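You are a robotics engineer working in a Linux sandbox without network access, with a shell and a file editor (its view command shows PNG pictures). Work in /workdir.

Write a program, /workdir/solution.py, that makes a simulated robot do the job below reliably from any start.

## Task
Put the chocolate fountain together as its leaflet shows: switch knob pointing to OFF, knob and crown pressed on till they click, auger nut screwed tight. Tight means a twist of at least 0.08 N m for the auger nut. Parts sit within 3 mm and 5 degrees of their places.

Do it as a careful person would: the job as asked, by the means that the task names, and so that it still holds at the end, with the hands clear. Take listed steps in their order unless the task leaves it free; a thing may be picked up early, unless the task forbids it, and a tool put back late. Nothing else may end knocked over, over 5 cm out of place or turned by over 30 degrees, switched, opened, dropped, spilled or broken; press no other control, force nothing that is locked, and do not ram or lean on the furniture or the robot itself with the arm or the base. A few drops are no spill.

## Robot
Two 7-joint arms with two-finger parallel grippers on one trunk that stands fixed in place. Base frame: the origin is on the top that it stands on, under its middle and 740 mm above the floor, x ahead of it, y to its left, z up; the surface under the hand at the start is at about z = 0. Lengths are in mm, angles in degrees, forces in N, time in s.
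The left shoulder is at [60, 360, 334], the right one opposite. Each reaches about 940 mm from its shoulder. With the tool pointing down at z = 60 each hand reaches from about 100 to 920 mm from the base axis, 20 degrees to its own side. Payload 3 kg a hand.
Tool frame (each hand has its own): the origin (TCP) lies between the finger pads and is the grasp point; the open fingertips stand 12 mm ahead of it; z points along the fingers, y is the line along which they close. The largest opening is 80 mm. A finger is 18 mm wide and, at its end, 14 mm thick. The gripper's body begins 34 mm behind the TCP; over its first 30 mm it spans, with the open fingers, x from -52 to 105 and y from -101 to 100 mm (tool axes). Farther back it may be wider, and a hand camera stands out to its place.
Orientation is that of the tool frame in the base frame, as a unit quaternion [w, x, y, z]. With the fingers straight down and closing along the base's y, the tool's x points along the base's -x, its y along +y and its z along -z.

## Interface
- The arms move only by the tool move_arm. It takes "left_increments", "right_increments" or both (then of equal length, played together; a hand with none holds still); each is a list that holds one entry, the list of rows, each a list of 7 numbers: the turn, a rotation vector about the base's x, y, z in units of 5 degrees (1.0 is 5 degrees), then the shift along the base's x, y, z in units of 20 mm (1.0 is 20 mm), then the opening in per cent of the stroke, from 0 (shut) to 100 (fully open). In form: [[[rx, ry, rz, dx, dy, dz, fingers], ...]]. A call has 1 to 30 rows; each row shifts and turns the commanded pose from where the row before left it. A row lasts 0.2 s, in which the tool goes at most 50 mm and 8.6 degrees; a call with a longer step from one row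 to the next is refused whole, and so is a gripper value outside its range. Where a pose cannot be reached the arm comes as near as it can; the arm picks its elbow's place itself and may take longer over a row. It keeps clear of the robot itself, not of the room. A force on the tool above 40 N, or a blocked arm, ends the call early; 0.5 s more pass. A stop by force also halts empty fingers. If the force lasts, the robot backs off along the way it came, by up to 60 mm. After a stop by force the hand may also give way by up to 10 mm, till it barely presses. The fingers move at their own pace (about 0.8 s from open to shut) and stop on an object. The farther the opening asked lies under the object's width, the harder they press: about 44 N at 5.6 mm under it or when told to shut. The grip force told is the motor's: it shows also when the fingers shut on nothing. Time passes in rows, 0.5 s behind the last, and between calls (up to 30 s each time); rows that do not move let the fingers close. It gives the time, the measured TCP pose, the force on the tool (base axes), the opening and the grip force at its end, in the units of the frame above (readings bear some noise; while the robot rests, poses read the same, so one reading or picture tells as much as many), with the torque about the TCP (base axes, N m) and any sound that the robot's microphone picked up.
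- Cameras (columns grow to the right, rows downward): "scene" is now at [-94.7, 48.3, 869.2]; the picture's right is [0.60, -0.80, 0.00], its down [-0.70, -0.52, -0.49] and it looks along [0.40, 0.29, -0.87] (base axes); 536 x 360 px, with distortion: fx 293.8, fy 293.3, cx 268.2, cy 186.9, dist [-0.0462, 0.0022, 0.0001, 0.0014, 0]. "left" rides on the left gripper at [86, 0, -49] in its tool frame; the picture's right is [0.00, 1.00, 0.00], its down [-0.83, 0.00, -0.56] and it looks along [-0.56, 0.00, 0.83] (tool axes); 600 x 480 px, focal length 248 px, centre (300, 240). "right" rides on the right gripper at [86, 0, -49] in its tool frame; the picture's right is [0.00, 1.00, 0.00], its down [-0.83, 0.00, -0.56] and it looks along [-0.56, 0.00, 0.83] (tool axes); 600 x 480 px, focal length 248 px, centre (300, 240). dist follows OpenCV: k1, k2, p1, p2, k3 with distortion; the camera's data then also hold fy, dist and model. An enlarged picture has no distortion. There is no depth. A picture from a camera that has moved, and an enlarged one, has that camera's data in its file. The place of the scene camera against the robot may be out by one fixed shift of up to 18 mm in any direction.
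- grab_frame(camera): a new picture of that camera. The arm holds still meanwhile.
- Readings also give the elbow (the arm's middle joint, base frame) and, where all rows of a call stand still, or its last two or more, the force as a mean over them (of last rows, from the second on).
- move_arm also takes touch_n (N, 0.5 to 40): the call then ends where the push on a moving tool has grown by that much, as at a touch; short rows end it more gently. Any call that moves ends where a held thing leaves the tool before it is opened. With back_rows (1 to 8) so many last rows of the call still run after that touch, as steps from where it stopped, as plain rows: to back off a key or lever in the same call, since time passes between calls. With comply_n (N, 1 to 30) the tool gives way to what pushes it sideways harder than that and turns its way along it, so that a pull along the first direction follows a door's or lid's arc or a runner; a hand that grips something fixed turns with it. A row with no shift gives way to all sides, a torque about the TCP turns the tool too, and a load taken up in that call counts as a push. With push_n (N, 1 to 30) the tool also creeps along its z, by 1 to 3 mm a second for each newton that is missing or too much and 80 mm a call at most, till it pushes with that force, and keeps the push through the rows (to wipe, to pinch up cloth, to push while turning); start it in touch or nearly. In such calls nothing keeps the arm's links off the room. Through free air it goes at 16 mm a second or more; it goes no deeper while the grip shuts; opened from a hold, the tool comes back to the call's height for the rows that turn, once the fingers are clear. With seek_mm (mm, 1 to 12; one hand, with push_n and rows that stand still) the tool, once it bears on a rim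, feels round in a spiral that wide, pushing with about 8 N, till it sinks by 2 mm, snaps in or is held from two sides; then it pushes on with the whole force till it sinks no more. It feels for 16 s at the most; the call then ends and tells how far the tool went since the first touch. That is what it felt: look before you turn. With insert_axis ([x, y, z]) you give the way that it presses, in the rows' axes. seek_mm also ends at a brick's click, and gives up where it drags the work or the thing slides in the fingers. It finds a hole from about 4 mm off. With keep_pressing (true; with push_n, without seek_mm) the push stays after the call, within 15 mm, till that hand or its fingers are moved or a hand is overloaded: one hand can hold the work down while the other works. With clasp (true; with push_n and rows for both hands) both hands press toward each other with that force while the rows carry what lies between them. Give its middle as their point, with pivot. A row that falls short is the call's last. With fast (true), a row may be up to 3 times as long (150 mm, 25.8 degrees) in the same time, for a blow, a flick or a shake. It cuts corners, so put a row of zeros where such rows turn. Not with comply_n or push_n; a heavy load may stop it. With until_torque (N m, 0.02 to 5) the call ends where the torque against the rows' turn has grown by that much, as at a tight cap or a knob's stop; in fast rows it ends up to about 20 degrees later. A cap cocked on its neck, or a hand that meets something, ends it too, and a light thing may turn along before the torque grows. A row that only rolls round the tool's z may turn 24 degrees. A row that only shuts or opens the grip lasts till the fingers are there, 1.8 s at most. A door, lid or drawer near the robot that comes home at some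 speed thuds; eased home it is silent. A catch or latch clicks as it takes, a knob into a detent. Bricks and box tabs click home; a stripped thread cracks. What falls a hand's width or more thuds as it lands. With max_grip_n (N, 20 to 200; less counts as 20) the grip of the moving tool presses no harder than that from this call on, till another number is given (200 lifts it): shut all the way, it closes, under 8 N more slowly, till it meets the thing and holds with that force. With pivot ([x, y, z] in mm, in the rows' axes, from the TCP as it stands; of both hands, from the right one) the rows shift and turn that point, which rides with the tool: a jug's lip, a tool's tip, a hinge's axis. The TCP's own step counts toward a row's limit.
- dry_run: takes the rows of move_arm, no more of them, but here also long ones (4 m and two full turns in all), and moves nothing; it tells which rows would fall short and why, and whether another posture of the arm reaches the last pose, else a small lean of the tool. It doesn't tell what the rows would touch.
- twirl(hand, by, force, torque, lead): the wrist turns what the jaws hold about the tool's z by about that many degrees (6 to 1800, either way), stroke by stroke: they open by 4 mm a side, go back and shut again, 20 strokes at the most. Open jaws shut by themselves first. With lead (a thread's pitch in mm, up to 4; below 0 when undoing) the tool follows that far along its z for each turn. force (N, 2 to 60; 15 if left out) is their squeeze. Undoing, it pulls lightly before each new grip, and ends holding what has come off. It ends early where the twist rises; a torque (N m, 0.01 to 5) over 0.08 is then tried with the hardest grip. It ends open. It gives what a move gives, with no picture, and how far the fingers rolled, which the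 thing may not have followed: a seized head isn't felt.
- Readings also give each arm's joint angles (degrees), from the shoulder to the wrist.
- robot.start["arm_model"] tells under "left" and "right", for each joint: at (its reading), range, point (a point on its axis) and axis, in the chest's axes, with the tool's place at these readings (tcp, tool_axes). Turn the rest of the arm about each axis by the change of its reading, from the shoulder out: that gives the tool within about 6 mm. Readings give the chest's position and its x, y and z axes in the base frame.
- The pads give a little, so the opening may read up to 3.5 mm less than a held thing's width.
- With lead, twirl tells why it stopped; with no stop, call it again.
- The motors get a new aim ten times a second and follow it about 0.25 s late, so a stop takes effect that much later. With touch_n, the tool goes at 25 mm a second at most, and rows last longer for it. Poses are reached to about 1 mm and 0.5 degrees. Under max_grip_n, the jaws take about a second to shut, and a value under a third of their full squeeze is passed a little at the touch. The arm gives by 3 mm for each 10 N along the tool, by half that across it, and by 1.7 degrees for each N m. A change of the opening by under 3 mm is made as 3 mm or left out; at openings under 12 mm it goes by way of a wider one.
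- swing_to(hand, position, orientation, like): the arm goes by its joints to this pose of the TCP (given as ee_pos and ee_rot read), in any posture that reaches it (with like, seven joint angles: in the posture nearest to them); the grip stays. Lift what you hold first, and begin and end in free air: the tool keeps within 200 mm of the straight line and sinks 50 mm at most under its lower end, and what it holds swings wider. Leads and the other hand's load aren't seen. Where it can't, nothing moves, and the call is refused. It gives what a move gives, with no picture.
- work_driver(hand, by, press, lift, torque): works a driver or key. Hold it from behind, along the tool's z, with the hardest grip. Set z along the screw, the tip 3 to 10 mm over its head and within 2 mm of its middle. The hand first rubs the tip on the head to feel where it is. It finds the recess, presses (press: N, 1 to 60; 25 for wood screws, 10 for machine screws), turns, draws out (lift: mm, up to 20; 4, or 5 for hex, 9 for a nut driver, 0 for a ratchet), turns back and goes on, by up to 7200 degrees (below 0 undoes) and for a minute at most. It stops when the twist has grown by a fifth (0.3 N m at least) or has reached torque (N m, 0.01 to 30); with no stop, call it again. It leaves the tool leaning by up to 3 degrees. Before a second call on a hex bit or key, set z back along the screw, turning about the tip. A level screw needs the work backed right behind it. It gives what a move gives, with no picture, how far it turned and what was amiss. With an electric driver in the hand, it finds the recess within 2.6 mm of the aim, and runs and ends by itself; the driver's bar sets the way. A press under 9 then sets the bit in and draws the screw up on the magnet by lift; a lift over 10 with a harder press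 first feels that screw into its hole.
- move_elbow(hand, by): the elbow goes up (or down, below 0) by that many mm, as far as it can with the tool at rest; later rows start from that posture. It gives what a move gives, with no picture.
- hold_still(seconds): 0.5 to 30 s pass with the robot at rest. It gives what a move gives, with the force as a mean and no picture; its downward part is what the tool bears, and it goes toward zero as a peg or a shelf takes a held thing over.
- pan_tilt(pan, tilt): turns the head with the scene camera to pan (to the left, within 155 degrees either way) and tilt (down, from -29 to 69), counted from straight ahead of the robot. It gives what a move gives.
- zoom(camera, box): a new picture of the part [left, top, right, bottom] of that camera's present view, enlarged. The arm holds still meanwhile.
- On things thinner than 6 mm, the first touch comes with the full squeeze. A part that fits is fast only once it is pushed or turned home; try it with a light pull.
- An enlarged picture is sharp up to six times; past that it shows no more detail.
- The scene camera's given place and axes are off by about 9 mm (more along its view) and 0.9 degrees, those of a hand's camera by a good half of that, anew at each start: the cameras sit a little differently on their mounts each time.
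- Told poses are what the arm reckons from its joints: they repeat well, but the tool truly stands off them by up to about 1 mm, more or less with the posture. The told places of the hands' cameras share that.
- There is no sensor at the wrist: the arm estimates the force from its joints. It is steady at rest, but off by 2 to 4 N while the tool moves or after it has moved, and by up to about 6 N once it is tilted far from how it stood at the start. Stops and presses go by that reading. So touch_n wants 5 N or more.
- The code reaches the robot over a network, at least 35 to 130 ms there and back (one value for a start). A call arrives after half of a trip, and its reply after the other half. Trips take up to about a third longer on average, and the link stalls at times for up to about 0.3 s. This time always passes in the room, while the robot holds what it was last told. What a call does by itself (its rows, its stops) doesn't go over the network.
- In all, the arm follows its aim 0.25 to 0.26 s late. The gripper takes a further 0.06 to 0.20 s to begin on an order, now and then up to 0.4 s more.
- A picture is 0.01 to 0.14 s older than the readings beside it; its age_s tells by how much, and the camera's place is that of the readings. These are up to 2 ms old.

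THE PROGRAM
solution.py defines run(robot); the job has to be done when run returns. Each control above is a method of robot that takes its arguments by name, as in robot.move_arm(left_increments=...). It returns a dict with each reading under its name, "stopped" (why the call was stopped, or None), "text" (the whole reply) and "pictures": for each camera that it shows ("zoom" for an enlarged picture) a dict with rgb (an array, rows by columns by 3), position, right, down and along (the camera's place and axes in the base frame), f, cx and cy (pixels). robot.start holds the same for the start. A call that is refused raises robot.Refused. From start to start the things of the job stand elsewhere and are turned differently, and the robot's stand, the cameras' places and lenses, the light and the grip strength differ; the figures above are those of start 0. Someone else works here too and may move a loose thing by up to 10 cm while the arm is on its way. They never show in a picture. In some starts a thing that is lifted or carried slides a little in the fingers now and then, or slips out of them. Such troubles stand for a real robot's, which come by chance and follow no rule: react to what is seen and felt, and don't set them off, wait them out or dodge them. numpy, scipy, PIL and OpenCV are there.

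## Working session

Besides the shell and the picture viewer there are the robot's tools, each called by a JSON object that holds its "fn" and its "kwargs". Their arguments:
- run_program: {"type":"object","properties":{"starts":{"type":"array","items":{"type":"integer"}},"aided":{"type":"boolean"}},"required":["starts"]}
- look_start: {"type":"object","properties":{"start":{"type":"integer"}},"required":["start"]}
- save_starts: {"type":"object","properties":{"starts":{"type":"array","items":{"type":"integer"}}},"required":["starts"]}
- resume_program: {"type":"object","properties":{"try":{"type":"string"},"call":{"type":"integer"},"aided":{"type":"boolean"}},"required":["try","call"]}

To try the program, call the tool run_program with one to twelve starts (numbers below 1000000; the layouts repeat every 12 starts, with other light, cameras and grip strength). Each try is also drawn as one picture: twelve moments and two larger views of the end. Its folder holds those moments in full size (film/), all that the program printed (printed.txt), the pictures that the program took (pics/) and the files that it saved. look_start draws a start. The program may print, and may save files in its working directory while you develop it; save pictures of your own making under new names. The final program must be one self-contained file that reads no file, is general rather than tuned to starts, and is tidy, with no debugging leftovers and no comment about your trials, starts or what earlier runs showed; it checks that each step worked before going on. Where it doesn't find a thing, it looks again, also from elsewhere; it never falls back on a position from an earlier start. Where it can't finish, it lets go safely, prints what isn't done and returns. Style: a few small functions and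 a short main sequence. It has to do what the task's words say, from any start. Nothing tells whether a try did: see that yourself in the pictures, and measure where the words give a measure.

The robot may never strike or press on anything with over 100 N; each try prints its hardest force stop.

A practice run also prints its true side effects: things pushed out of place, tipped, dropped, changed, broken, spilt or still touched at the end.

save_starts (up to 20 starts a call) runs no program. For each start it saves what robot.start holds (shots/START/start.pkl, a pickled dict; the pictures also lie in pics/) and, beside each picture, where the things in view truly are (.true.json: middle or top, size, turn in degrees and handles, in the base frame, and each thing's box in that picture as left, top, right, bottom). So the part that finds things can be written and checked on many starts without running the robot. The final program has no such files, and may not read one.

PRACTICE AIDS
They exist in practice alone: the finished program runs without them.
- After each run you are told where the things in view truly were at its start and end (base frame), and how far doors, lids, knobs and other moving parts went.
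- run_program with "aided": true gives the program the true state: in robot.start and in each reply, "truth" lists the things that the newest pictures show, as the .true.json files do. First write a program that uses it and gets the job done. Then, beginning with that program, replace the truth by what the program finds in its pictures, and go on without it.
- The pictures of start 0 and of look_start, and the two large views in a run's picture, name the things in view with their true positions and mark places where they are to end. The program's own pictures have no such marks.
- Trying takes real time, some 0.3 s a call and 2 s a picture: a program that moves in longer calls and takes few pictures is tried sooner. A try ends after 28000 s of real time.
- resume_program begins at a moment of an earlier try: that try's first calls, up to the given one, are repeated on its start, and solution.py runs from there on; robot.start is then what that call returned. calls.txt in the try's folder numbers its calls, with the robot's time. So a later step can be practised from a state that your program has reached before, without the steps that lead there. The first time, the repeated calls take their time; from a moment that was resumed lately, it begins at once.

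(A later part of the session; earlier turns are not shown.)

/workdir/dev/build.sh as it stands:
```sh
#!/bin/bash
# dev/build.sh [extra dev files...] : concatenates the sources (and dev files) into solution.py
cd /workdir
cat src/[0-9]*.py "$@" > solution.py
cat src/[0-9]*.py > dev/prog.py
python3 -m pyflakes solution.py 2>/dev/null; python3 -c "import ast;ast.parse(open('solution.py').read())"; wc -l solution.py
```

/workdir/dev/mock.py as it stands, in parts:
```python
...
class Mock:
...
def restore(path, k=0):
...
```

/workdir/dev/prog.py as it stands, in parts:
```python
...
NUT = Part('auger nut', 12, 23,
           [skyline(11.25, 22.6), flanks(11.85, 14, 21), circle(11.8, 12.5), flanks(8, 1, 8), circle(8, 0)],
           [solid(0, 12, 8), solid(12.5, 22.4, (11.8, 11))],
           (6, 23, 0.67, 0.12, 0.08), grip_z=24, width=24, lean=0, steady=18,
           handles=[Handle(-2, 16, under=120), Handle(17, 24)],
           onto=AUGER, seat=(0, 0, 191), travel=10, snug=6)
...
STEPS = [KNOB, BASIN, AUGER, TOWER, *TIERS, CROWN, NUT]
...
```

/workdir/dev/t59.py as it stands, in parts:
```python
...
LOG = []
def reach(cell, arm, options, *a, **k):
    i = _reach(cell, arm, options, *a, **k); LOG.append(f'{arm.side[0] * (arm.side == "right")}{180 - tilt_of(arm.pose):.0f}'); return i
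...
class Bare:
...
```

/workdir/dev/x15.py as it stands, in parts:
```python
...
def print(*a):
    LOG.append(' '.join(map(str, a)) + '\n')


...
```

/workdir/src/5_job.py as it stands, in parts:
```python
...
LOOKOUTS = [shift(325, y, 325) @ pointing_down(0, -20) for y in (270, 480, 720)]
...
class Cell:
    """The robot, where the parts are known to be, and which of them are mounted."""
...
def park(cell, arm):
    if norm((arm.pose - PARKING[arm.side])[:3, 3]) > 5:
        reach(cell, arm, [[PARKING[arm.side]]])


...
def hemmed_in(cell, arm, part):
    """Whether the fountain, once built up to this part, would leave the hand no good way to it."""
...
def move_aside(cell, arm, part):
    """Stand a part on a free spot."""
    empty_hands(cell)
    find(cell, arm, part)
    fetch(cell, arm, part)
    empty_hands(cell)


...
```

```bash
cd /workdir && export OMP_NUM_THREADS=1 OPENBLAS_NUM_THREADS=1; ls runs/060_start150; cat dev/mock.py | head -60; grep -n "Trouble\|ck \|checkpoint" runs/060_start150/log.txt | head -20; cat dev/x7.py; cat dev/dbg.py
```

```text
calls.txt
ck_auger_done.pkl
ck_auger_held.pkl
ck_basin_done.pkl
ck_basin_held.pkl
ck_crown_done.pkl
ck_crown_fed.pkl
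ck_crown_held.pkl
ck_large_tier_done.pkl
ck_large_tier_held.pkl
ck_medium_tier_done.pkl
ck_medium_tier_held.pkl
ck_small_tier_done.pkl
ck_small_tier_held.pkl
ck_switch_knob_done.pkl
ck_switch_knob_held.pkl
ck_tower_done.pkl
ck_tower_held.pkl
film
film.png
log.txt
meta.pkl
pics
printed.txt
solution.py
import pickle, json, glob, sys, time, numpy as np
sys.path.insert(0, '/workdir/dev')
import prog as P
from scipy.spatial.transform import Rotation
np.set_printoptions(precision=1, suppress=True, linewidth=170)
class Mock:
    class Refused(Exception): pass
    def __init__(s, k):
        s.start = pickle.load(open(f'/workdir/shots/{k}/start.pkl', 'rb'))
        s.state = dict(s.start); s.kin = {side: P.Arm(s, side) for side in ('left', 'right')}; s.calls = 0; s.verbose = True
    def put(s, side, pose, q):
        x, y, z, w = Rotation.from_matrix(pose[:3, :3]).as_quat()
        s.state.update({side + '_ee_pos': pose[:3, 3].tolist(), side + '_ee_rot': [w, x, y, z], side + '_joint angles': list(q)})
        s.kin[side].read(s.state); s.calls += 1
        return dict(s.state)
    def swing_to(s, hand, position, orientation, like):
        pose = P.shift(*position); w, x, y, z = orientation; pose[:3, :3] = Rotation.from_quat([x, y, z, w]).as_matrix()
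        if s.verbose: print('  swing', hand, np.array(position), np.array(like))
        return s.put(hand, pose, like)
    def play(s, kw):
        side = 'left' if 'left_increments' in kw else 'right'; a = s.kin[side]; pose, q, ok = a.pose.copy(), a.joints[None], True
        for r in kw[side + '_increments'][0]:
            pose[:3, :3] = P.turn(*np.array(r[:3]) * 5)[:3, :3] @ pose[:3, :3]; pose[:3, 3] += np.array(r[3:6]) * 20
            q = q.copy(); q[0, 2] *= 0.97
            q, arr = a.solve(pose[None], q, 10); ok &= bool(arr[0])
        return side, pose, q[0], ok
    def dry_run(s, **kw): return {'text': 'in reach' if s.play(kw)[3] else 'short'}
    def move_arm(s, **kw): return s.put(*s.play(kw)[:3])
def truth(k):
    T = {}
    for f in glob.glob(f'/workdir/shots/{k}/pics/*.true.json'):
        for t in json.load(open(f))['things']: T[t['name']] = t
    return T
BY = {p.name: p for p in vars(P).values() if isinstance(p, P.Part)}
def restore(path, k=0):
    st = pickle.load(open(path, 'rb')); r = Mock(k); r.start = st['start']; r.state = dict(r.start)
    r.kin = {side: P.Arm(r, side) for side in ('left', 'right')}
    c = P.Cell(r)
    for a in (c.left, c.right):
        vars(a).update(st['arms'][a.side]); a.part = BY.get(a.part); r.put(a.side, a.pose, a.joints)
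    c.where = {BY[k]: v for k, v in st['where'].items()}; c.mounted = [BY[k] for k in st['mounted']]
    for v in st['views']:
        view = P.View.__new__(P.View); vars(view).update({k: (x.astype(np.float32) if getattr(x, 'ndim', 0) == 3 else x) for k, x in v.items()}); c.views.append(view)
    return r, c
def why(cell, arm, q, ignore=()):
    upper, lower = arm.balls(q[None]); x, y, z, radius = np.moveaxis(lower[0], 1, 0); out = {}
    foot, slope = P.LEAFLETS[0], np.radians(P.LEAFLETS[1])
    G = {'leaf': np.maximum((foot - x) * np.sin(slope) + z * np.cos(slope), z - 280), 'neigh': np.maximum(y - P.NEIGHBOUR[0], z - P.NEIGHBOUR[1]),
         'table': np.where(np.arange(len(z)) < len(P.HAND) + 6, z - 4, np.inf)}
    posts = [('trunk', 0, 0, 900, 60)] + [(f'ped{i}', *arm.points[0, :2], *step) for i, step in enumerate(P.PEDESTAL)]
    posts += [(f'{part.name}{i}', *P.apply(pose, np.array([[at_x, at_y, top]]))[0], max(radii[:2]))
              for part, pose in cell.where.items() if part not in ignore for i, (at_x, at_y, _, top, *radii) in enumerate(part.solids)]
    for n, px, py, top, size in posts: G[n] = np.hypot(np.maximum(np.hypot(x - px, y - py) - size, 0), np.maximum(z - top, 0))
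    res = [(round(float((g - radius).min()), 1), n, int((g - radius).argmin()) - 6) for n, g in G.items()]
    other = cell.left if arm is cell.right else cell.right
    res += [(round(float(P.ball_gaps(lower[:, 4:], upper[:, :4])[0]), 1), 'own', 0),
            (round(float(P.ball_gaps(np.concatenate([upper, lower], 1), np.concatenate(other.balls(other.joints[None]), 1))[0]), 1), 'other', 0)]
    return sorted(res)[:3]
4:Trouble: the base is not where it was expected.
35:=== checkpoint switch_knob_held after call 104 t=184.2
47:=== checkpoint switch_knob_done after call 125 t=207.1
56:=== checkpoint basin_held after call 150 t=252.7
66:=== checkpoint basin_done after call 163 t=269.6
73:=== checkpoint auger_held after call 184 t=303.4
84:=== checkpoint auger_done after call 198 t=317.5
91:=== checkpoint tower_held after call 219 t=345.8
102:=== checkpoint tower_done after call 234 t=371.1
107:=== checkpoint large_tier_held after call 252 t=394.1
118:=== checkpoint large_tier_done after call 263 t=410.4
127:=== checkpoint medium_tier_held after call 297 t=463.1
138:=== checkpoint medium_tier_done after call 308 t=479.2
143:=== checkpoint small_tier_held after call 326 t=503.8
154:=== checkpoint small_tier_done after call 337 t=519.6
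159:=== checkpoint crown_held after call 355 t=545.4
168:=== checkpoint crown_fed after call 363 t=556.2
172:=== checkpoint crown_done after call 371 t=562.4
175:Trouble: the hand cannot get a good grip on the auger nut.
181:Trouble: the hand cannot get a good grip on the auger nut.


_run, _Cell = run, Cell


def run(robot):
    global Cell
    cell = begin(robot)
    Cell = lambda robot: cell
    try:
        _run(robot)
    except Exception:
        traceback.print_exc()
    finish(cell)
    open('log.txt', 'w').write(''.join(LOG))
    sys.stdout.write(''.join(l for l in LOG if l.startswith(('Trouble', 'Not done', 't ')))[-600:])


import sys
LOG = []


def print(*a):
    LOG.append(' '.join(map(str, a)) + '\n')


# ================================================================ development hooks
import pickle, time, traceback, os
np.set_printoptions(precision=2, suppress=True, linewidth=190)


class Rec:
    """Counts calls, remembers truth and picture metadata."""

    quiet = False

    def __init__(s, robot, n=0):
        s.real, s.n, s.start, s.Refused, s.T, s.meta, s.last, s.t = robot, n, robot.start, robot.Refused, {}, [], robot.start, 0
        s.note(robot.start)

    def note(s, rep):
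        t = rep.get('truth') or []
        for thing in (t['things'] if isinstance(t, dict) else t):
            s.T[thing['name']] = thing
        s.t = rep.get('t', s.t)

    def __getattr__(s, name):
        def call(**kw):
            try:
                rep = getattr(s.real, name)(**kw)
            except s.Refused as e:
                if not s.quiet: print(f'[{s.n}] {name} REFUSED {e}', np.round(kw.get('position', [])), np.round(kw.get('like', [])))
                raise
            s.n += 1
            s.note(rep)
            if name == 'dry_run' and 'short' in rep['text']:
                print(rep['text'][:400])
            if 'left_ee_pos' in rep:
                s.last = rep
            if rep.get('pictures'):
                s.meta.append(dict(n=s.n, side=kw.get('camera'), key=list(rep['pictures'])[0], truth=rep.get('truth'),
                                   gap={k: s.last[k + '_finger_gap'] for k in ('left', 'right')}))
            extra = {k: v for k, v in rep.items() if k not in s.start and k not in ('truth', 'pictures', 'taken')
                     and not any(w in k for w in ('mean force', 'joints allow', 'of its own', 'times', 'stops so far'))}
            if name != 'dry_run' and (rep.get('stopped') or extra or name == 'twirl'):
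                extra = {k: v for k, v in extra.items() if not k.startswith('stopped')}
                print(f'[{s.n}] t={s.t} {name} stopped={str(rep.get("stopped")).replace("the force on the tool changed by as much as was asked", "TOUCH").split("; the commanded")[0]} z={rep.get("left_ee_pos")} F={rep.get("left_wrist_force")} gap={rep.get("left_finger_gap")} {extra}')
            return rep
        return call


def true_pose(rec, part):
    t = rec.T[{'base': 'fountain base', 'basin': 'steel basin'}.get(part.name, part.name)]
    x, y, z = t['centre']
    if part is BASE:
        return shift(x, y) @ turn(z=t['yaw'] - 90) @ shift(-27.5)
    return shift(x, y, t['foot_top_z'][0]) @ turn(z=t['yaw'] - 90) @ shift(9. * (part is TOWER))


REC = None
_fit = fit
FITS = []


def fit(views, part, pose, ranges, leeway, scene, pivot=np.eye(4)):
    t0, view = time.time(), views[0]
    out, share = _fit(views, part, pose, ranges, leeway, scene, pivot)
    if QUIET: return out, share
    d, r = difference(pose, out)
    FITS.append(dict(k=len(REC.meta) - 1, part=part.name, pose=pose, out=out, ranges=ranges, leeway=leeway, pivot=pivot,
                     scene={p.name: v for p, v in scene.items()}, camera=view.camera, tool=view.tool, share=share))
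    if view.focal > 249 or pivot[2, 2] < 0:
        inhand = pivot[2, 2] < 0
        h = inv(view.tool) @ out
        print(f'[{REC.n}] t={REC.t} fit#{len(FITS) - 1} {part.name}{" HELD" if inhand else ""} at {out[:3, 3]} yaw {yaw_of(out):.1f} tilt {tilt_of(out):.1f} '
              f'moved {d} {r} share {share:.2f} ({time.time() - t0:.1f}s)')
    return out, share


_reach = reach


_route = route
GOAL = [None]
ALL_REACH = False


def route(cell, arm, goal):
    GOAL[0] = goal
    way = _route(cell, arm, goal)
    if way is None:
        print('   no route to', goal.round())
    return way


def reach(cell, arm, options, ignore=(), bias=0.):
    t0 = time.time()
    i = _reach(cell, arm, options, ignore, bias)
    d, r = difference(arm.aim, arm.pose)
    if len(options[0]) > 1 or ALL_REACH:
        print(f'[{REC.n}] t={REC.t} reach {arm.pose[:3, 3].round()} lean {180 - tilt_of(arm.pose):.0f} q {arm.joints.round()} plan-q {(GOAL[0] - arm.joints).round()} err {norm(d):.1f}/{norm(r):.1f} ({time.time() - t0:.1f}s)')
    return i


BY_NAME = {p.name: p for p in list(globals().values()) if isinstance(p, Part)}


def checkpoint(cell, tag):
    arms = {a.side: {k: (v.name if isinstance(v, Part) else v) for k, v in vars(a).items() if k != 'robot'} for a in (cell.left, cell.right)}
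    start = {k: v for k, v in REC.start.items() if k != 'truth'}
    state = dict(arms=arms, where={p.name: v for p, v in cell.where.items()}, mounted=[p.name for p in cell.mounted],
                 views=[{k: (x.astype(np.float16) if getattr(x, 'ndim', 0) == 3 else x) for k, x in vars(v).items() if k not in ('distances', 'image')} | dict(image=np.zeros((480, 600), bool)) for v in cell.views], start=start, T=REC.T, n=REC.n)
    pickle.dump(state, open(f'ck_{tag}.pkl', 'wb'))
    print(f'=== checkpoint {tag} after call {REC.n} t={REC.t}')


def begin(robot, path=None):
    global REC
    REC = Rec(robot)
    if path is None:
        return Cell(REC)
    state = pickle.load(open(path, 'rb'))
    REC.start, REC.T, REC.n = state['start'], state['T'], state['n']
    cell = Cell(REC)
    for a in (cell.left, cell.right):
        vars(a).update(state['arms'][a.side])
        a.part = BY_NAME.get(a.part)
    cell.where = {BY_NAME[k]: v for k, v in state['where'].items()}
    cell.mounted = [BY_NAME[k] for k in state['mounted']]
    for v in state['views']:
        view = View.__new__(View)
        vars(view).update({k: (x.astype(np.float32) if getattr(x, 'ndim', 0) == 3 else x) for k, x in v.items()})
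        cell.views.append(view)
    return cell


def finish(cell):
    print('t', REC.t, 'calls', REC.n)
    pickle.dump(dict(meta=REC.meta, fits=FITS, searches=SEARCHES, mount={a.side: a.mount for a in (cell.left, cell.right)},
                     cal={a.side: a.correction for a in (cell.left, cell.right)}), open('meta.pkl', 'wb'))


def tell(part):
    t = REC.T.get({'base': 'fountain base', 'basin': 'steel basin'}.get(part.name, part.name))
    if t: print('TRUE', part.name, t['centre'], t['foot_top_z'], 'yaw', t['yaw'], 'tilt', t['tilt'])


_feed = feed
CKS = True


def feed(cell, arm):
    if CKS: checkpoint(cell, arm.part.name.replace(' ', '_') + '_held')
    ok = _feed(cell, arm)
    print('   fed' if ok else 'Trouble: BLOCKED', arm.part.name, (arm.pose @ arm.held - cell.seat(arm.part))[:3, 3], arm.force)
    if CKS and arm.part in (CROWN, NUT): checkpoint(cell, arm.part.name.replace(' ', '_') + '_fed')
    return ok


_verify = verify


def verify(cell, arm, part):
    try:
        _verify(cell, arm, part)
    finally:
        tell(part)
    checkpoint(cell, part.name.replace(' ', '_') + '_done')


_find = find


def find(cell, arm, wanted):
    try:
        _find(cell, arm, wanted)
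    finally:
        tell(wanted)
        print('   survey:', {p.name: cell.where[p][:2, 3].round().astype(int).tolist() for p in (BASE, wanted) if p in cell.where}, 'missing', [p.name for p in STEPS if p not in cell.where])


QUIET = False
_any, _new = any_way_up, newcomers
SEARCHES = []


def any_way_up(views, part, point, scene):
    global QUIET
    t0, QUIET = time.time(), True
    pose, share = _any(views, part, point, scene)
    QUIET = False
    SEARCHES.append(dict(kind='close', k=len(REC.meta) - len(views), n=len(views), part=part.name, point=point, scene={p.name: v for p, v in scene.items()}, out=pose, share=share))
    print(f'[{REC.n}] t={REC.t} any_way_up {part.name} from {point} middle {(pose @ shift(z=part.height / 2))[:3, 3]} axis {pose[:3, 2]} tilt {tilt_of(pose):.0f} share {share:.2f} ({time.time() - t0:.0f}s)')
    tell(part)
    return pose, share


def newcomers(cell, part):
    SEARCHES.append(dict(kind='wide', k=len(REC.meta) - 3, before=[v.k for v in cell.before], now=[v.k for v in cell.views], part=part.name, scene={p.name: v for p, v in cell.where.items()}))
    tell(part)
    return _new(cell, part)


_look = look


def look(*a):
    view = _look(*a)
    view.k = len(REC.meta) - 1
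    return view


def align(arm, pose):
    errors = []
    for _ in range(4):
        arm.move(pose, pose, speed=30)
        errors.append(round(float(norm(((arm.pose - pose) @ arm.held)[:2, 3])), 2))
        if errors[-1] < 0.45:
            break
    print('   align', arm.part.name, errors)
```

```bash
cd /workdir && export OMP_NUM_THREADS=1 OPENBLAS_NUM_THREADS=1; cat > dev/t60.py <<'E'
from t59 import *
r,c0=restore('/workdir/runs/060_start150/ck_switch_knob_done.pkl',6)
print({p.name:v[:2,3].round() for p,v in c0.where.items()})
r = Mock(0); r.verbose = False; r.state['stopped'] = None; c = Cell(r); c.views = [Bare()]
c.where=dict(c0.where); c.mounted=list(c0.mounted)
park(c, c.right); t59_reach=prog.reach; prog.reach(c, c.left, [[LOOKOUTS[0]]])
arm=c.left
for p in STEPS[2:]:
    t0=time.time(); print(p.name, hemmed_in(c,arm,p), round(time.time()-t0,1))
LOG.clear()
move_aside(c,arm,NUT); print(LOG, c.where[NUT][:3,3]); print(hemmed_in(c,arm,NUT))
E
cd dev && python3 t60.py
```

```text
{'base': array([357., 511.]), 'drive': array([357., 511.]), 'switch shaft': array([256., 521.]), 'basin': array([385., 689.]), 'large tier': array([399., 308.]), 'medium tier': array([260., 298.]), 'small tier': array([309., 194.]), 'tower': array([155., 738.]), 'drying stand': array([217., 645.]), 'crown': array([407., 201.]), 'auger nut': array([171., 431.]), 'auger': array([217., 645.]), 'switch knob': array([256., 521.])}
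auger False 0.2
tower False 0.2
large tier False 0.2
medium tier False 0.2
small tier False 0.2
crown False 0.2
auger nut True 0.1
['48', '48', '0', '0'] [ 44. 778.   0.]
False
```

```bash
cd /workdir && cp -r src dev/src_061 && dev/build.sh dev/dbg.py dev/x7.py && awk 'length>120' src/*.py | wc -l; cat dev/trial.py dev/log.sh
```

```text
1733 solution.py
0
import sys,re
for r in sys.argv[1:]:
    print('==',r); out=''
    for l in open(f'/workdir/runs/{r}/log.txt'):
        l=l.strip()
        if 'INJECTED' in l: out+='\nFLIP '+l.split('flip of ')[1].split(' at')[0]+' '
        elif l.startswith('PICK'): w=l.split(); out+=f'P{w[1][0]}({"g"+w[-3]+" l"+w[-1] if "True" in l else "no"}) '
        elif l.startswith('HOLD unseen'): out+='H? '
        elif l.startswith('HOLD'): w=l.split(); out+=f'H{w[1][0]}(g{w[3]} r{w[5]} {w[7]}/{w[9]}) '
        elif l.startswith('SETDOWN'): w=l.split(); out+=f'SET{w[1][0]}(t{w[3]} l{w[5]}) '
        elif l.startswith(('HANDOVER','LAYDOWN')): out+=l+' '
        elif 'any_way_up' in l: out+='awu(t%s %s) '%re.search(r'tilt (\d+) share (\S+)',l).groups()
        elif l.startswith('Trouble'): out+='T:'+l[9:40]+' '
        elif l.startswith('t '): out+=l+' '
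    print(out)
#!/bin/bash
# compact view of a run's prints
d=$(ls -d /workdir/runs/$1* | head -1)
cat $d/log.txt $d/printed.txt 2>/dev/null | grep -v "^left\|^right\|^chest\|^head" | grep -v "${2:-reach \[\|=== check}" | cut -c1-200
```

{"fn": "run_program", "kwargs": {"starts": [150,151,152,153,154,155,156,157,158,159,160,162], "aided": true}}

```text
start 150: the program ran to its end; ended at 726 s after 414 calls; force stops 0; side effects: none; picture: runs/061_start150/film.png
truly, at the start (base frame, mm): fountain base middle [354.0, 481.0, 40.0], turned -94.0 degrees; steel basin middle [385.0, 690.0, 22.0], turned -65.0 degrees; auger middle [217.0, 645.0, 79.0], turned -66.0 degrees; tower middle [156.0, 745.0, 65.0], turned -5.0 degrees; large tier middle [400.0, 310.0, 13.0], turned -90.0 degrees; medium tier middle [261.0, 298.0, 13.0], turned -89.0 degrees; small tier middle [310.0, 195.0, 12.0], turned -90.0 degrees; switch knob middle [140.0, 257.0, 9.0], turned -24.0 degrees; crown middle [408.0, 202.0, 9.0], turned -92.0 degrees; auger nut middle [171.0, 430.0, 12.0], turned -95.0 degrees; thumb nut middle [309.0, -76.0, 123.0], turned -90.0 degrees; pump leaflet middle [589.0, 140.0, 133.0], turned -90.0 degrees; thumb nut middle [265.0, 1.0, 123.0], turned -90.0 degrees; clamp ring middle [265.0, -39.0, 116.0], turned -90.0 degrees; pump housing middle [265.0, -67.0, 97.0], turned -90.0 degrees; drying stand middle [217.0, 645.0, 12.0], turned -86.0 degrees
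truly, at the end (base frame, mm): fountain base middle [354.0, 481.0, 40.0], turned -94.0 degrees; steel basin middle [380.0, 480.0, 74.0], turned -94.0 degrees; auger middle [381.0, 479.0, 133.0], turned -96.0 degrees; tower middle [389.0, 479.0, 120.0], turned -94.0 degrees; large tier middle [381.0, 480.0, 108.0], turned -120.0 degrees; medium tier middle [381.0, 479.0, 135.0], turned -90.0 degrees; small tier middle [381.0, 480.0, 159.0], turned -31.0 degrees; switch knob middle [279.0, 486.0, 35.0], turned -94.0 degrees; crown middle [381.0, 480.0, 185.0], turned -38.0 degrees; auger nut middle [381.0, 479.0, 203.0], turned -136.0 degrees; thumb nut middle [309.0, -76.0, 123.0], turned -90.0 degrees; drying stand middle [217.0, 645.0, 12.0], turned -86.0 degrees; thumb nut middle [221.0, -76.0, 123.0], turned -90.0 degrees; clamp ring middle [265.0, -39.0, 116.0], turned -90.0 degrees; pump housing middle [265.0, -67.0, 97.0], turned -90.0 degrees; lock cap middle [265.0, -50.0, 94.0], turned -90.0 degrees
t 726.3 calls 414

start 151: the program ran to its end; ended at 709 s after 394 calls; force stops 0; side effects: none; picture: runs/061_start151/film.png
truly, at the start (base frame, mm): fountain base middle [338.0, 490.0, 40.0], turned -90.0 degrees; steel basin middle [385.0, 690.0, 22.0], turned -65.0 degrees; auger middle [220.0, 659.0, 79.0], turned -71.0 degrees; tower middle [116.0, 635.0, 65.0], turned -36.0 degrees; large tier middle [386.0, 336.0, 13.0], turned -92.0 degrees; medium tier middle [195.0, 337.0, 13.0], turned -87.0 degrees; small tier middle [301.0, 213.0, 12.0], turned -96.0 degrees; switch knob middle [135.0, 210.0, 9.0], turned -33.0 degrees; crown middle [418.0, 232.0, 9.0], turned -108.0 degrees; auger nut middle [198.0,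 523.0, 12.0], turned -85.0 degrees; pump leaflet middle [589.0, 140.0, 133.0], turned -90.0 degrees; prize wheel leaflet middle [675.0, -187.0, 133.0], turned 0.0 degrees; thumb nut middle [309.0, -76.0, 123.0], turned -90.0 degrees; feeder leaflet middle [791.0, 320.0, 133.0], turned 90.0 degrees; thumb nut middle [265.0, 1.0, 123.0], turned -90.0 degrees; drying stand middle [220.0, 659.0, 12.0], turned -91.0 degrees
truly, at the end (base frame, mm): fountain base middle [338.0, 490.0, 40.0], turned -90.0 degrees; steel basin middle [365.0, 490.0, 74.0], turned -90.0 degrees; auger middle [365.0, 490.0, 133.0], turned -94.0 degrees; tower middle [373.0, 490.0, 120.0], turned -90.0 degrees; large tier middle [364.0, 490.0, 108.0], turned -154.0 degrees; medium tier middle [365.0, 490.0, 135.0], turned -58.0 degrees; small tier middle [365.0, 490.0, 159.0], turned -36.0 degrees; switch knob middle [263.0, 490.0, 35.0], turned -90.0 degrees; crown middle [365.0, 490.0, 185.0], turned -73.0 degrees; auger nut middle [365.0, 490.0, 203.0], turned 154.0 degrees; thumb nut middle [309.0, -76.0, 123.0], turned -90.0 degrees; drying stand middle [220.0, 659.0, 12.0], turned -91.0 degrees; thumb nut middle [221.0, -76.0, 123.0], turned -90.0 degrees; clamp ring middle [265.0, -39.0, 116.0], turned -90.0 degrees; pump housing middle [265.0, -67.0, 97.0], turned -90.0 degrees; lock cap middle [265.0, -50.0, 94.0], turned -90.0 degrees
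t 708.8 calls 394

start 152: the program ran to its end; ended at 813 s after 460 calls; force stops 0; side effects: none; picture: runs/061_start152/film.png
truly, at the start (base frame, mm): fountain base middle [316.0, 471.0, 40.0], turned -91.0 degrees; steel basin middle [385.0, 690.0, 22.0], turned -65.0 degrees; auger middle [181.0, 654.0, 79.0], turned -81.0 degrees; tower middle [202.0, 754.0, 65.0], turned -71.0 degrees; large tier middle [404.0, 312.0, 13.0], turned -94.0 degrees; medium tier middle [250.0, 327.0, 13.0], turned -90.0 degrees; small tier middle [310.0, 195.0, 12.0], turned -90.0 degrees; switch knob middle [126.0, 226.0, 9.0], turned -22.0 degrees; crown middle [392.0, 152.0, 9.0], turned -55.0 degrees; auger nut middle [205.0, 581.0, 12.0], turned -103.0 degrees; pump leaflet middle [589.0, 140.0, 133.0], turned -90.0 degrees; thumb nut middle [309.0, -76.0, 123.0], turned -90.0 degrees; thumb nut middle [265.0, 1.0, 123.0], turned -90.0 degrees; prize wheel leaflet middle [675.0, -187.0, 133.0], turned 0.0 degrees; feeder leaflet middle [791.0, 320.0, 133.0], turned 90.0 degrees; fountain leaflet middle [589.0, 570.0, 133.0], turned -90.0 degrees
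truly, at the end (base frame, mm): fountain base middle [341.0, 480.0, 40.0], turned -88.0 degrees; steel basin middle [368.0, 481.0, 74.0], turned -88.0 degrees; auger middle [368.0, 482.0, 133.0], turned -89.0 degrees; tower middle [376.0, 481.0, 120.0], turned -88.0 degrees; large tier middle [368.0, 480.0, 108.0], turned -88.0 degrees; medium tier middle [368.0, 480.0, 135.0], turned -27.0 degrees; small tier middle [368.0, 480.0, 159.0], turned -25.0 degrees; switch knob middle [266.0, 477.0, 35.0], turned -89.0 degrees; crown middle [368.0, 481.0, 185.0], turned 136.0 degrees; auger nut middle [368.0, 482.0, 203.0], turned 170.0 degrees; thumb nut middle [309.0, -76.0, 123.0], turned -90.0 degrees; drying stand middle [181.0, 654.0, 12.0], turned -101.0 degrees; thumb nut middle [221.0, -76.0, 123.0], turned -90.0 degrees; clamp ring middle [265.0, -39.0, 116.0], turned -90.0 degrees; pump housing middle [265.0, -67.0, 97.0], turned -90.0 degrees; lock cap middle [265.0, -50.0, 94.0], turned -90.0 degrees
Trouble: the crown is not where it was expected.
t 812.6 calls 460

start 153: the program ran to its end; ended at 465 s after 240 calls; force stops 0; side effects: none; picture: runs/061_start153/film.png
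truly, at the start (base frame, mm): fountain base middle [351.0, 480.0, 40.0], turned -91.0 degrees; steel basin middle [385.0, 692.0, 22.0], turned -68.0 degrees; auger middle [215.0, 649.0, 79.0], turned -76.0 degrees; large tier middle [400.0, 313.0, 13.0], turned -94.0 degrees; medium tier middle [232.0, 315.0, 13.0], turned -77.0 degrees; small tier middle [310.0, 195.0, 12.0], turned -90.0 degrees; switch knob middle [215.0, 218.0, 9.0], turned -48.0 degrees; crown middle [439.0, 192.0, 9.0], turned -95.0 degrees; pump leaflet middle [589.0, 140.0, 133.0], turned -90.0 degrees; thumb nut middle [309.0, -76.0, 123.0], turned -90.0 degrees; thumb nut middle [265.0, 1.0, 123.0], turned -90.0 degrees; clamp ring middle [265.0, -39.0, 116.0], turned -90.0 degrees; prize wheel leaflet middle [675.0, -186.0, 133.0], turned 0.0 degrees; pump housing middle [265.0, -67.0, 97.0], turned -90.0 degrees; fountain leaflet middle [589.0, 570.0, 133.0], turned -90.0 degrees; thumb nut middle [221.0, -76.0, 123.0], turned -90.0 degrees
truly, at the end (base frame, mm): fountain base middle [351.0, 480.0, 40.0], turned -91.0 degrees; steel basin middle [374.0, 470.0, 84.0], turned 168.0 degrees; auger middle [215.0, 649.0, 79.0], turned -76.0 degrees; tower middle [201.0, 794.0, 65.0], turned -52.0 degrees; large tier middle [417.0, 287.0, 13.0], turned -94.0 degrees; medium tier middle [232.0, 315.0, 13.0], turned -77.0 degrees; small tier middle [310.0, 195.0, 12.0], turned -90.0 degrees; switch knob middle [277.0, 482.0, 35.0], turned -92.0 degrees; crown middle [439.0, 192.0, 9.0], turned -95.0 degrees; auger nut middle [154.0, 492.0, 12.0], turned -67.0 degrees; thumb nut middle [309.0, -76.0, 123.0], turned -90.0 degrees; drying stand middle [215.0, 649.0, 12.0], turned -96.0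 degrees; thumb nut middle [221.0, -76.0, 123.0], turned -90.0 degrees; clamp ring middle [265.0, -39.0, 116.0], turned -90.0 degrees; pump housing middle [265.0, -67.0, 97.0], turned -90.0 degrees; lock cap middle [265.0, -50.0, 94.0], turned -90.0 degrees
Trouble: the basin slipped out of the fingers.
Trouble: the left arm cannot reach the place.
Trouble: the left arm cannot reach the place.
Trouble: the left arm cannot reach the place.
Trouble: the left arm cannot reach the place.
Trouble: the left arm cannot reach the place.
Not done: basin, auger, tower, large tier, medium tier, small tier, crown, auger nut
t 465.1 calls 240

start 154: the program ran to its end; ended at 747 s after 406 calls; force stops 0; side effects: none; picture: runs/061_start154/film.png
truly, at the start (base frame, mm): fountain base middle [355.0, 476.0, 40.0], turned -85.0 degrees; steel basin middle [382.0, 703.0, 22.0], turned -72.0 degrees; tower middle [234.0, 812.0, 65.0], turned -17.0 degrees; large tier middle [400.0, 310.0, 13.0], turned -90.0 degrees; medium tier middle [234.0, 307.0, 13.0], turned -102.0 degrees; small tier middle [310.0, 195.0, 12.0], turned -90.0 degrees; switch knob middle [163.0, 190.0, 9.0], turned -35.0 degrees; crown middle [440.0, 188.0, 9.0], turned -73.0 degrees; pump leaflet middle [589.0, 140.0, 133.0], turned -90.0 degrees; thumb nut middle [309.0, -76.0, 123.0], turned -90.0 degrees; thumb nut middle [265.0, 1.0, 123.0], turned -90.0 degrees; prize wheel leaflet middle [675.0, -187.0, 133.0], turned 0.0 degrees; clamp ring middle [265.0, -39.0, 116.0], turned -90.0 degrees; fountain leaflet middle [589.0, 570.0, 133.0], turned -90.0 degrees; pump housing middle [265.0, -67.0, 97.0], turned -90.0 degrees; thumb nut middle [221.0, -76.0, 123.0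], turned -90.0 degrees
truly, at the end (base frame, mm): fountain base middle [355.0, 476.0, 40.0], turned -85.0 degrees; steel basin middle [382.0, 479.0, 74.0], turned -86.0 degrees; auger middle [383.0, 479.0, 133.0], turned -88.0 degrees; tower middle [390.0, 480.0, 120.0], turned -86.0 degrees; large tier middle [382.0, 479.0, 108.0], turned -114.0 degrees; medium tier middle [382.0, 479.0, 135.0], turned -73.0 degrees; small tier middle [382.0, 479.0, 159.0], turned -48.0 degrees; switch knob middle [281.0, 470.0, 35.0], turned -85.0 degrees; crown middle [382.0, 479.0, 185.0], turned -65.0 degrees; auger nut middle [383.0, 479.0, 203.0], turned -98.0 degrees; thumb nut middle [309.0, -76.0, 123.0], turned -90.0 degrees; thumb nut middle [221.0, -76.0, 123.0], turned -90.0 degrees; clamp ring middle [265.0, -39.0, 116.0], turned -90.0 degrees; pump housing middle [265.0, -67.0, 97.0], turned -90.0 degrees; drying stand middle [146.0, 596.0, 12.0], turned -66.0 degrees; lock cap middle [265.0, -50.0, 94.0], turned -90.0 degrees
Trouble: the medium tier slipped out of the fingers.
t 746.8 calls 406

start 155: the program ran to its end; ended at 691 s after 396 calls; force stops 0; side effects: none; picture: runs/061_start155/film.png
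truly, at the start (base frame, mm): fountain base middle [355.0, 481.0, 40.0], turned -89.0 degrees; steel basin middle [385.0, 690.0, 22.0], turned -65.0 degrees; auger middle [147.0, 621.0, 79.0], turned -42.0 degrees; tower middle [222.0, 766.0, 65.0], turned -42.0 degrees; large tier middle [390.0, 316.0, 13.0], turned -85.0 degrees; medium tier middle [221.0, 333.0, 13.0], turned -98.0 degrees; small tier middle [310.0, 195.0, 12.0], turned -90.0 degrees; switch knob middle [231.0, 196.0, 9.0], turned 4.0 degrees; crown middle [403.0, 138.0, 9.0], turned -91.0 degrees; auger nut middle [174.0, 524.0, 12.0], turned -102.0 degrees; pump leaflet middle [589.0, 140.0, 133.0], turned -90.0 degrees; thumb nut middle [309.0, -76.0, 123.0], turned -90.0 degrees; thumb nut middle [265.0, 1.0, 123.0], turned -90.0 degrees; drying stand middle [147.0, 621.0, 12.0], turned -62.0 degrees; prize wheel leaflet middle [675.0, -187.0, 133.0], turned 0.0 degrees; clamp ring middle [265.0, -39.0, 116.0], turned -90.0 degrees
truly, at the end (base frame, mm): fountain base middle [355.0, 481.0, 40.0], turned -89.0 degrees; steel basin middle [382.0, 481.0, 74.0], turned -89.0 degrees; auger middle [383.0, 481.0, 133.0], turned -92.0 degrees; tower middle [391.0, 481.0, 120.0], turned -89.0 degrees; large tier middle [383.0, 481.0, 108.0], turned -111.0 degrees; medium tier middle [382.0, 481.0, 135.0], turned -34.0 degrees; small tier middle [383.0, 481.0, 159.0], turned -32.0 degrees; switch knob middle [281.0, 479.0, 35.0], turned -89.0 degrees; crown middle [382.0, 481.0, 185.0], turned 34.0 degrees; auger nut middle [383.0, 481.0, 203.0], turned -160.0 degrees; thumb nut middle [309.0, -76.0, 123.0], turned -90.0 degrees; thumb nut middle [221.0, -76.0, 123.0], turned -90.0 degrees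; clamp ring middle [265.0, -39.0, 116.0], turned -90.0 degrees; drying stand middle [147.0, 622.0, 12.0], turned -62.0 degrees; pump housing middle [265.0, -67.0, 97.0], turned -90.0 degrees; lock cap middle [265.0, -50.0, 94.0], turned -90.0 degrees
t 691.4 calls 396

start 156: the program ran to its end; ended at 788 s after 445 calls; force stops 0; side effects: none; picture: runs/061_start156/film.png
truly, at the start (base frame, mm): fountain base middle [334.0, 467.0, 40.0], turned -92.0 degrees; steel basin middle [385.0, 690.0, 22.0], turned -65.0 degrees; auger middle [199.0, 650.0, 79.0], turned -86.0 degrees; tower middle [236.0, 808.0, 65.0], turned -31.0 degrees; large tier middle [400.0, 310.0, 13.0], turned -90.0 degrees; medium tier middle [217.0, 311.0, 13.0], turned -100.0 degrees; small tier middle [310.0, 195.0, 12.0], turned -90.0 degrees; switch knob middle [110.0, 253.0, 9.0], turned -20.0 degrees; crown middle [402.0, 175.0, 9.0], turned -70.0 degrees; auger nut middle [175.0, 554.0, 12.0], turned -99.0 degrees; thumb nut middle [309.0, -76.0, 123.0], turned -90.0 degrees; pump leaflet middle [589.0, 140.0, 133.0], turned -90.0 degrees; thumb nut middle [265.0, 1.0, 123.0], turned -90.0 degrees; clamp ring middle [265.0, -39.0, 116.0], turned -90.0 degrees; drying stand middle [199.0, 650.0, 12.0], turned -106.0 degrees; pump housing middle [265.0, -67.0, 97.0], turned -90.0 degrees
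truly, at the end (base frame, mm): fountain base middle [334.0, 466.0, 40.0], turned -92.0 degrees; steel basin middle [361.0, 465.0, 74.0], turned -91.0 degrees; auger middle [362.0, 465.0, 133.0], turned 175.0 degrees; tower middle [369.0, 465.0, 120.0], turned -91.0 degrees; large tier middle [361.0, 465.0, 108.0], turned -27.0 degrees; medium tier middle [360.0, 465.0, 135.0], turned -46.0 degrees; small tier middle [360.0, 465.0, 159.0], turned -33.0 degrees; switch knob middle [260.0, 468.0, 35.0], turned -92.0 degrees; crown middle [361.0, 465.0, 185.0], turned -10.0 degrees; auger nut middle [362.0, 465.0, 203.0], turned -166.0 degrees; thumb nut middle [309.0, -76.0, 123.0], turned -90.0 degrees; drying stand middle [199.0, 650.0, 12.0], turned -106.0 degrees; thumb nut middle [221.0, -76.0, 123.0], turned -90.0 degrees; clamp ring middle [265.0, -39.0, 116.0], turned -90.0 degrees; pump housing middle [265.0, -67.0, 97.0], turned -90.0 degrees; lock cap middle [265.0, -50.0, 94.0], turned -90.0 degrees
Trouble: the medium tier slipped out of the fingers.
t 788.1 calls 445

start 157: the program ran to its end; ended at 695 s after 391 calls; force stops 0; side effects: none; picture: runs/061_start157/film.png
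truly, at the start (base frame, mm): fountain base middle [345.0, 480.0, 40.0], turned -94.0 degrees; steel basin middle [385.0, 690.0, 22.0], turned -65.0 degrees; auger middle [223.0, 688.0, 79.0], turned -52.0 degrees; tower middle [121.0, 655.0, 65.0], turned -57.0 degrees; large tier middle [400.0, 310.0, 13.0], turned -90.0 degrees; medium tier middle [269.0, 330.0, 13.0], turned -95.0 degrees; small tier middle [310.0, 195.0, 12.0], turned -90.0 degrees; switch knob middle [170.0, 248.0, 9.0], turned 8.0 degrees; crown middle [416.0, 200.0, 9.0], turned -81.0 degrees; auger nut middle [185.0, 471.0, 12.0], turned -77.0 degrees; pump leaflet middle [589.0, 140.0, 133.0], turned -90.0 degrees; thumb nut middle [309.0, -76.0, 123.0], turned -90.0 degrees; thumb nut middle [265.0, 1.0, 123.0], turned -90.0 degrees; clamp ring middle [265.0, -39.0, 116.0], turned -90.0 degrees; drying stand middle [223.0, 688.0, 12.0], turned -72.0 degrees; prize wheel leaflet middle [675.0, -187.0, 133.0], turned 0.0 degrees
truly, at the end (base frame, mm): fountain base middle [345.0, 480.0, 40.0], turned -94.0 degrees; steel basin middle [372.0, 479.0, 74.0], turned -93.0 degrees; auger middle [372.0, 478.0, 133.0], turned -94.0 degrees; tower middle [379.0, 478.0, 120.0], turned -93.0 degrees; large tier middle [371.0, 478.0, 108.0], turned -30.0 degrees; medium tier middle [371.0, 478.0, 135.0], turned -7.0 degrees; small tier middle [371.0, 478.0, 159.0], turned -36.0 degrees; switch knob middle [270.0, 485.0, 35.0], turned -94.0 degrees; crown middle [371.0, 478.0, 185.0], turned -13.0 degrees; auger nut middle [372.0, 478.0, 203.0], turned -168.0 degrees; thumb nut middle [309.0, -76.0, 123.0], turned -90.0 degrees; drying stand middle [223.0, 688.0, 12.0], turned -72.0 degrees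; thumb nut middle [221.0, -76.0, 123.0], turned -90.0 degrees; clamp ring middle [265.0, -39.0, 116.0], turned -90.0 degrees; pump housing middle [265.0, -67.0, 97.0], turned -90.0 degrees; lock cap middle [265.0, -50.0, 94.0], turned -90.0 degrees
t 694.8 calls 391

start 158: the program ran to its end; ended at 754 s after 401 calls; force stops 0; side effects: none; picture: runs/061_start158/film.png
truly, at the start (base frame, mm): fountain base middle [357.0, 466.0, 40.0], turned -89.0 degrees; steel basin middle [385.0, 690.0, 22.0], turned -65.0 degrees; auger middle [219.0, 636.0, 79.0], turned -93.0 degrees; tower middle [367.0, 831.0, 65.0], turned -39.0 degrees; large tier middle [400.0, 310.0, 13.0], turned -90.0 degrees; medium tier middle [208.0, 315.0, 13.0], turned -103.0 degrees; small tier middle [310.0, 195.0, 12.0], turned -90.0 degrees; switch knob middle [208.0, 216.0, 9.0], turned -46.0 degrees; crown middle [449.0, 161.0, 9.0], turned -75.0 degrees; auger nut middle [172.0, 499.0, 12.0], turned -71.0 degrees; pump leaflet middle [589.0, 140.0, 133.0], turned -90.0 degrees; thumb nut middle [309.0, -76.0, 123.0], turned -90.0 degrees; prize wheel leaflet middle [675.0, -186.0, 133.0], turned 0.0 degrees; fountain leaflet middle [589.0, 570.0, 133.0], turned -90.0 degrees; thumb nut middle [265.0, 1.0, 123.0], turned -90.0 degrees; drying stand middle [219.0, 636.0, 12.0], turned -113.0 degrees
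truly, at the end (base frame, mm): fountain base middle [356.0, 466.0, 40.0], turned -89.0 degrees; steel basin middle [383.0, 467.0, 74.0], turned -89.0 degrees; auger middle [384.0, 466.0, 133.0], turned -92.0 degrees; tower middle [391.0, 467.0, 120.0], turned -89.0 degrees; large tier middle [383.0, 467.0, 108.0], turned -146.0 degrees; medium tier middle [383.0, 467.0, 135.0], turned -100.0 degrees; small tier middle [383.0, 467.0, 159.0], turned -60.0 degrees; switch knob middle [282.0, 465.0, 35.0], turned -89.0 degrees; crown middle [383.0, 467.0, 185.0], turned -78.0 degrees; auger nut middle [384.0, 466.0, 203.0], turned -136.0 degrees; thumb nut middle [309.0, -76.0, 123.0], turned -90.0 degrees; drying stand middle [219.0, 636.0, 12.0], turned -113.0 degrees; thumb nut middle [221.0, -76.0, 123.0], turned -90.0 degrees; clamp ring middle [265.0, -39.0, 116.0], turned -90.0 degrees; pump housing middle [265.0, -67.0, 97.0], turned -90.0 degrees; lock cap middle [265.0, -50.0, 94.0], turned -90.0 degrees
t 753.4 calls 401

start 159: the program ran to its end; ended at 809 s after 447 calls; force stops 0; side effects: none; picture: runs/061_start159/film.png
truly, at the start (base frame, mm): fountain base middle [357.0, 477.0, 40.0], turned -96.0 degrees; steel basin middle [385.0, 690.0, 22.0], turned -65.0 degrees; auger middle [174.0, 642.0, 79.0], turned -59.0 degrees; tower middle [133.0, 739.0, 65.0], turned -3.0 degrees; large tier middle [400.0, 310.0, 13.0], turned -90.0 degrees; medium tier middle [215.0, 317.0, 13.0], turned -82.0 degrees; small tier middle [310.0, 195.0, 12.0], turned -90.0 degrees; switch knob middle [100.0, 240.0, 9.0], turned 0.0 degrees; crown middle [439.0, 185.0, 9.0], turned -76.0 degrees; auger nut middle [189.0, 508.0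, 12.0], turned -119.0 degrees; pump leaflet middle [589.0, 140.0, 133.0], turned -90.0 degrees; prize wheel leaflet middle [675.0, -186.0, 133.0], turned 0.0 degrees; thumb nut middle [309.0, -76.0, 123.0], turned -90.0 degrees; thumb nut middle [265.0, 1.0, 123.0], turned -90.0 degrees; drying stand middle [174.0, 642.0, 12.0], turned -79.0 degrees; clamp ring middle [265.0, -39.0, 116.0], turned -90.0 degrees
truly, at the end (base frame, mm): fountain base middle [357.0, 477.0, 40.0], turned -96.0 degrees; steel basin middle [385.0, 474.0, 74.0], turned -96.0 degrees; auger middle [385.0, 474.0, 133.0], turned -98.0 degrees; tower middle [392.0, 473.0, 120.0], turned -96.0 degrees; large tier middle [384.0, 473.0, 108.0], turned -95.0 degrees; medium tier middle [384.0, 474.0, 135.0], turned -30.0 degrees; small tier middle [385.0, 474.0, 159.0], turned -40.0 degrees; switch knob middle [283.0, 485.0, 35.0], turned -96.0 degrees; crown middle [384.0, 474.0, 185.0], turned -48.0 degrees; auger nut middle [385.0, 474.0, 203.0], turned -159.0 degrees; thumb nut middle [309.0, -76.0, 123.0], turned -90.0 degrees; drying stand middle [174.0, 642.0, 12.0], turned -79.0 degrees; thumb nut middle [221.0, -76.0, 123.0], turned -90.0 degrees; clamp ring middle [265.0, -39.0, 116.0], turned -90.0 degrees; pump housing middle [265.0, -67.0, 97.0], turned -90.0 degrees; lock cap middle [265.0, -50.0, 94.0], turned -90.0 degrees
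Trouble: the tower is not where it was expected.
Trouble: the large tier slipped out of the fingers.
t 809.3 calls 447

start 160: the program ran to its end; ended at 733 s after 420 calls; force stops 0; side effects: none; picture: runs/061_start160/film.png
truly, at the start (base frame, mm): fountain base middle [351.0, 479.0, 40.0], turned -96.0 degrees; steel basin middle [385.0, 690.0, 22.0], turned -65.0 degrees; auger middle [233.0, 641.0, 79.0], turned -64.0 degrees; large tier middle [400.0, 310.0, 13.0], turned -90.0 degrees; medium tier middle [263.0, 315.0, 13.0], turned -80.0 degrees; small tier middle [310.0, 195.0, 12.0], turned -90.0 degrees; switch knob middle [168.0, 284.0, 9.0], turned -39.0 degrees; crown middle [446.0, 157.0, 9.0], turned -67.0 degrees; auger nut middle [194.0, 560.0, 12.0], turned -106.0 degrees; thumb nut middle [309.0, -76.0, 123.0], turned -90.0 degrees; pump leaflet middle [589.0, 140.0, 133.0], turned -90.0 degrees; thumb nut middle [265.0, 1.0, 123.0], turned -90.0 degrees; clamp ring middle [265.0, -39.0, 116.0], turned -90.0 degrees; pump housing middle [265.0, -67.0, 97.0], turned -90.0 degrees; thumb nut middle [221.0, -76.0, 123.0], turned -90.0 degrees; fountain leaflet middle [589.0, 570.0, 133.0], turned -90.0 degrees
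truly, at the end (base frame, mm): fountain base middle [351.0, 479.0, 40.0], turned -96.0 degrees; steel basin middle [378.0, 475.0, 74.0], turned -95.0 degrees; auger middle [378.0, 476.0, 133.0], turned -95.0 degrees; tower middle [387.0, 474.0, 120.0], turned -95.0 degrees; large tier middle [379.0, 475.0, 108.0], turned -98.0 degrees; medium tier middle [378.0, 475.0, 135.0], turned -63.0 degrees; small tier middle [379.0, 475.0, 159.0], turned -34.0 degrees; switch knob middle [277.0, 486.0, 35.0], turned -96.0 degrees; crown middle [379.0, 475.0, 185.0], turned -41.0 degrees; auger nut middle [378.0, 476.0, 203.0], turned -171.0 degrees; thumb nut middle [309.0, -76.0, 123.0], turned -90.0 degrees; drying stand middle [233.0, 641.0, 12.0], turned -84.0 degrees; thumb nut middle [221.0, -76.0, 123.0], turned -90.0 degrees; clamp ring middle [265.0, -39.0, 116.0], turned -90.0 degrees; pump housing middle [265.0, -67.0, 97.0], turned -90.0 degrees; coin trap middle [265.0, -50.0, 86.0], turned -90.0 degrees
Trouble: the tower is not where it was expected.
t 732.9 calls 420

start 162: the program ran to its end; ended at 776 s after 443 calls; force stops 0; side effects: none; picture: runs/061_start162/film.png
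truly, at the start (base frame, mm): fountain base middle [353.0, 481.0, 40.0], turned -94.0 degrees; steel basin middle [385.0, 690.0, 22.0], turned -65.0 degrees; auger middle [217.0, 645.0, 79.0], turned -66.0 degrees; tower middle [155.0, 745.0, 65.0], turned -5.0 degrees; large tier middle [400.0, 310.0, 13.0], turned -90.0 degrees; medium tier middle [260.0, 299.0, 13.0], turned -89.0 degrees; small tier middle [310.0, 195.0, 12.0], turned -90.0 degrees; switch knob middle [139.0, 257.0, 9.0], turned -24.0 degrees; crown middle [408.0, 203.0, 9.0], turned -92.0 degrees; pump leaflet middle [589.0, 140.0, 133.0], turned -90.0 degrees; thumb nut middle [309.0, -76.0, 123.0], turned -90.0 degrees; prize wheel leaflet middle [675.0, -186.0, 133.0], turned 0.0 degrees; fountain leaflet middle [589.0, 570.0, 133.0], turned -90.0 degrees; thumb nut middle [265.0, 1.0, 123.0], turned -90.0 degrees; clamp ring middle [265.0, -39.0, 116.0], turned -90.0 degrees; pump housing middle [265.0, -67.0, 97.0], turned -90.0 degrees
truly, at the end (base frame, mm): fountain base middle [353.0, 481.0, 40.0], turned -94.0 degrees; steel basin middle [381.0, 479.0, 74.0], turned -93.0 degrees; auger middle [381.0, 479.0, 133.0], turned -97.0 degrees; tower middle [377.0, 486.0, 120.0], turned 27.0 degrees; large tier middle [381.0, 478.0, 108.0], turned -94.0 degrees; medium tier middle [381.0, 478.0, 135.0], turned -34.0 degrees; small tier middle [381.0, 478.0, 159.0], turned -36.0 degrees; switch knob middle [279.0, 486.0, 35.0], turned -94.0 degrees; crown middle [381.0, 479.0, 185.0], turned -40.0 degrees; auger nut middle [381.0, 479.0, 203.0], turned 142.0 degrees; thumb nut middle [309.0, -76.0, 123.0], turned -90.0 degrees; drying stand middle [217.0, 645.0, 12.0], turned -86.0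 degrees; thumb nut middle [221.0, -76.0, 123.0], turned -90.0 degrees; clamp ring middle [265.0, -39.0, 116.0], turned -90.0 degrees; pump housing middle [265.0, -67.0, 97.0], turned -90.0 degrees; lock cap middle [265.0, -50.0, 94.0], turned -90.0 degrees
Trouble: the basin is not where it was expected.
t 776.4 calls 443
```

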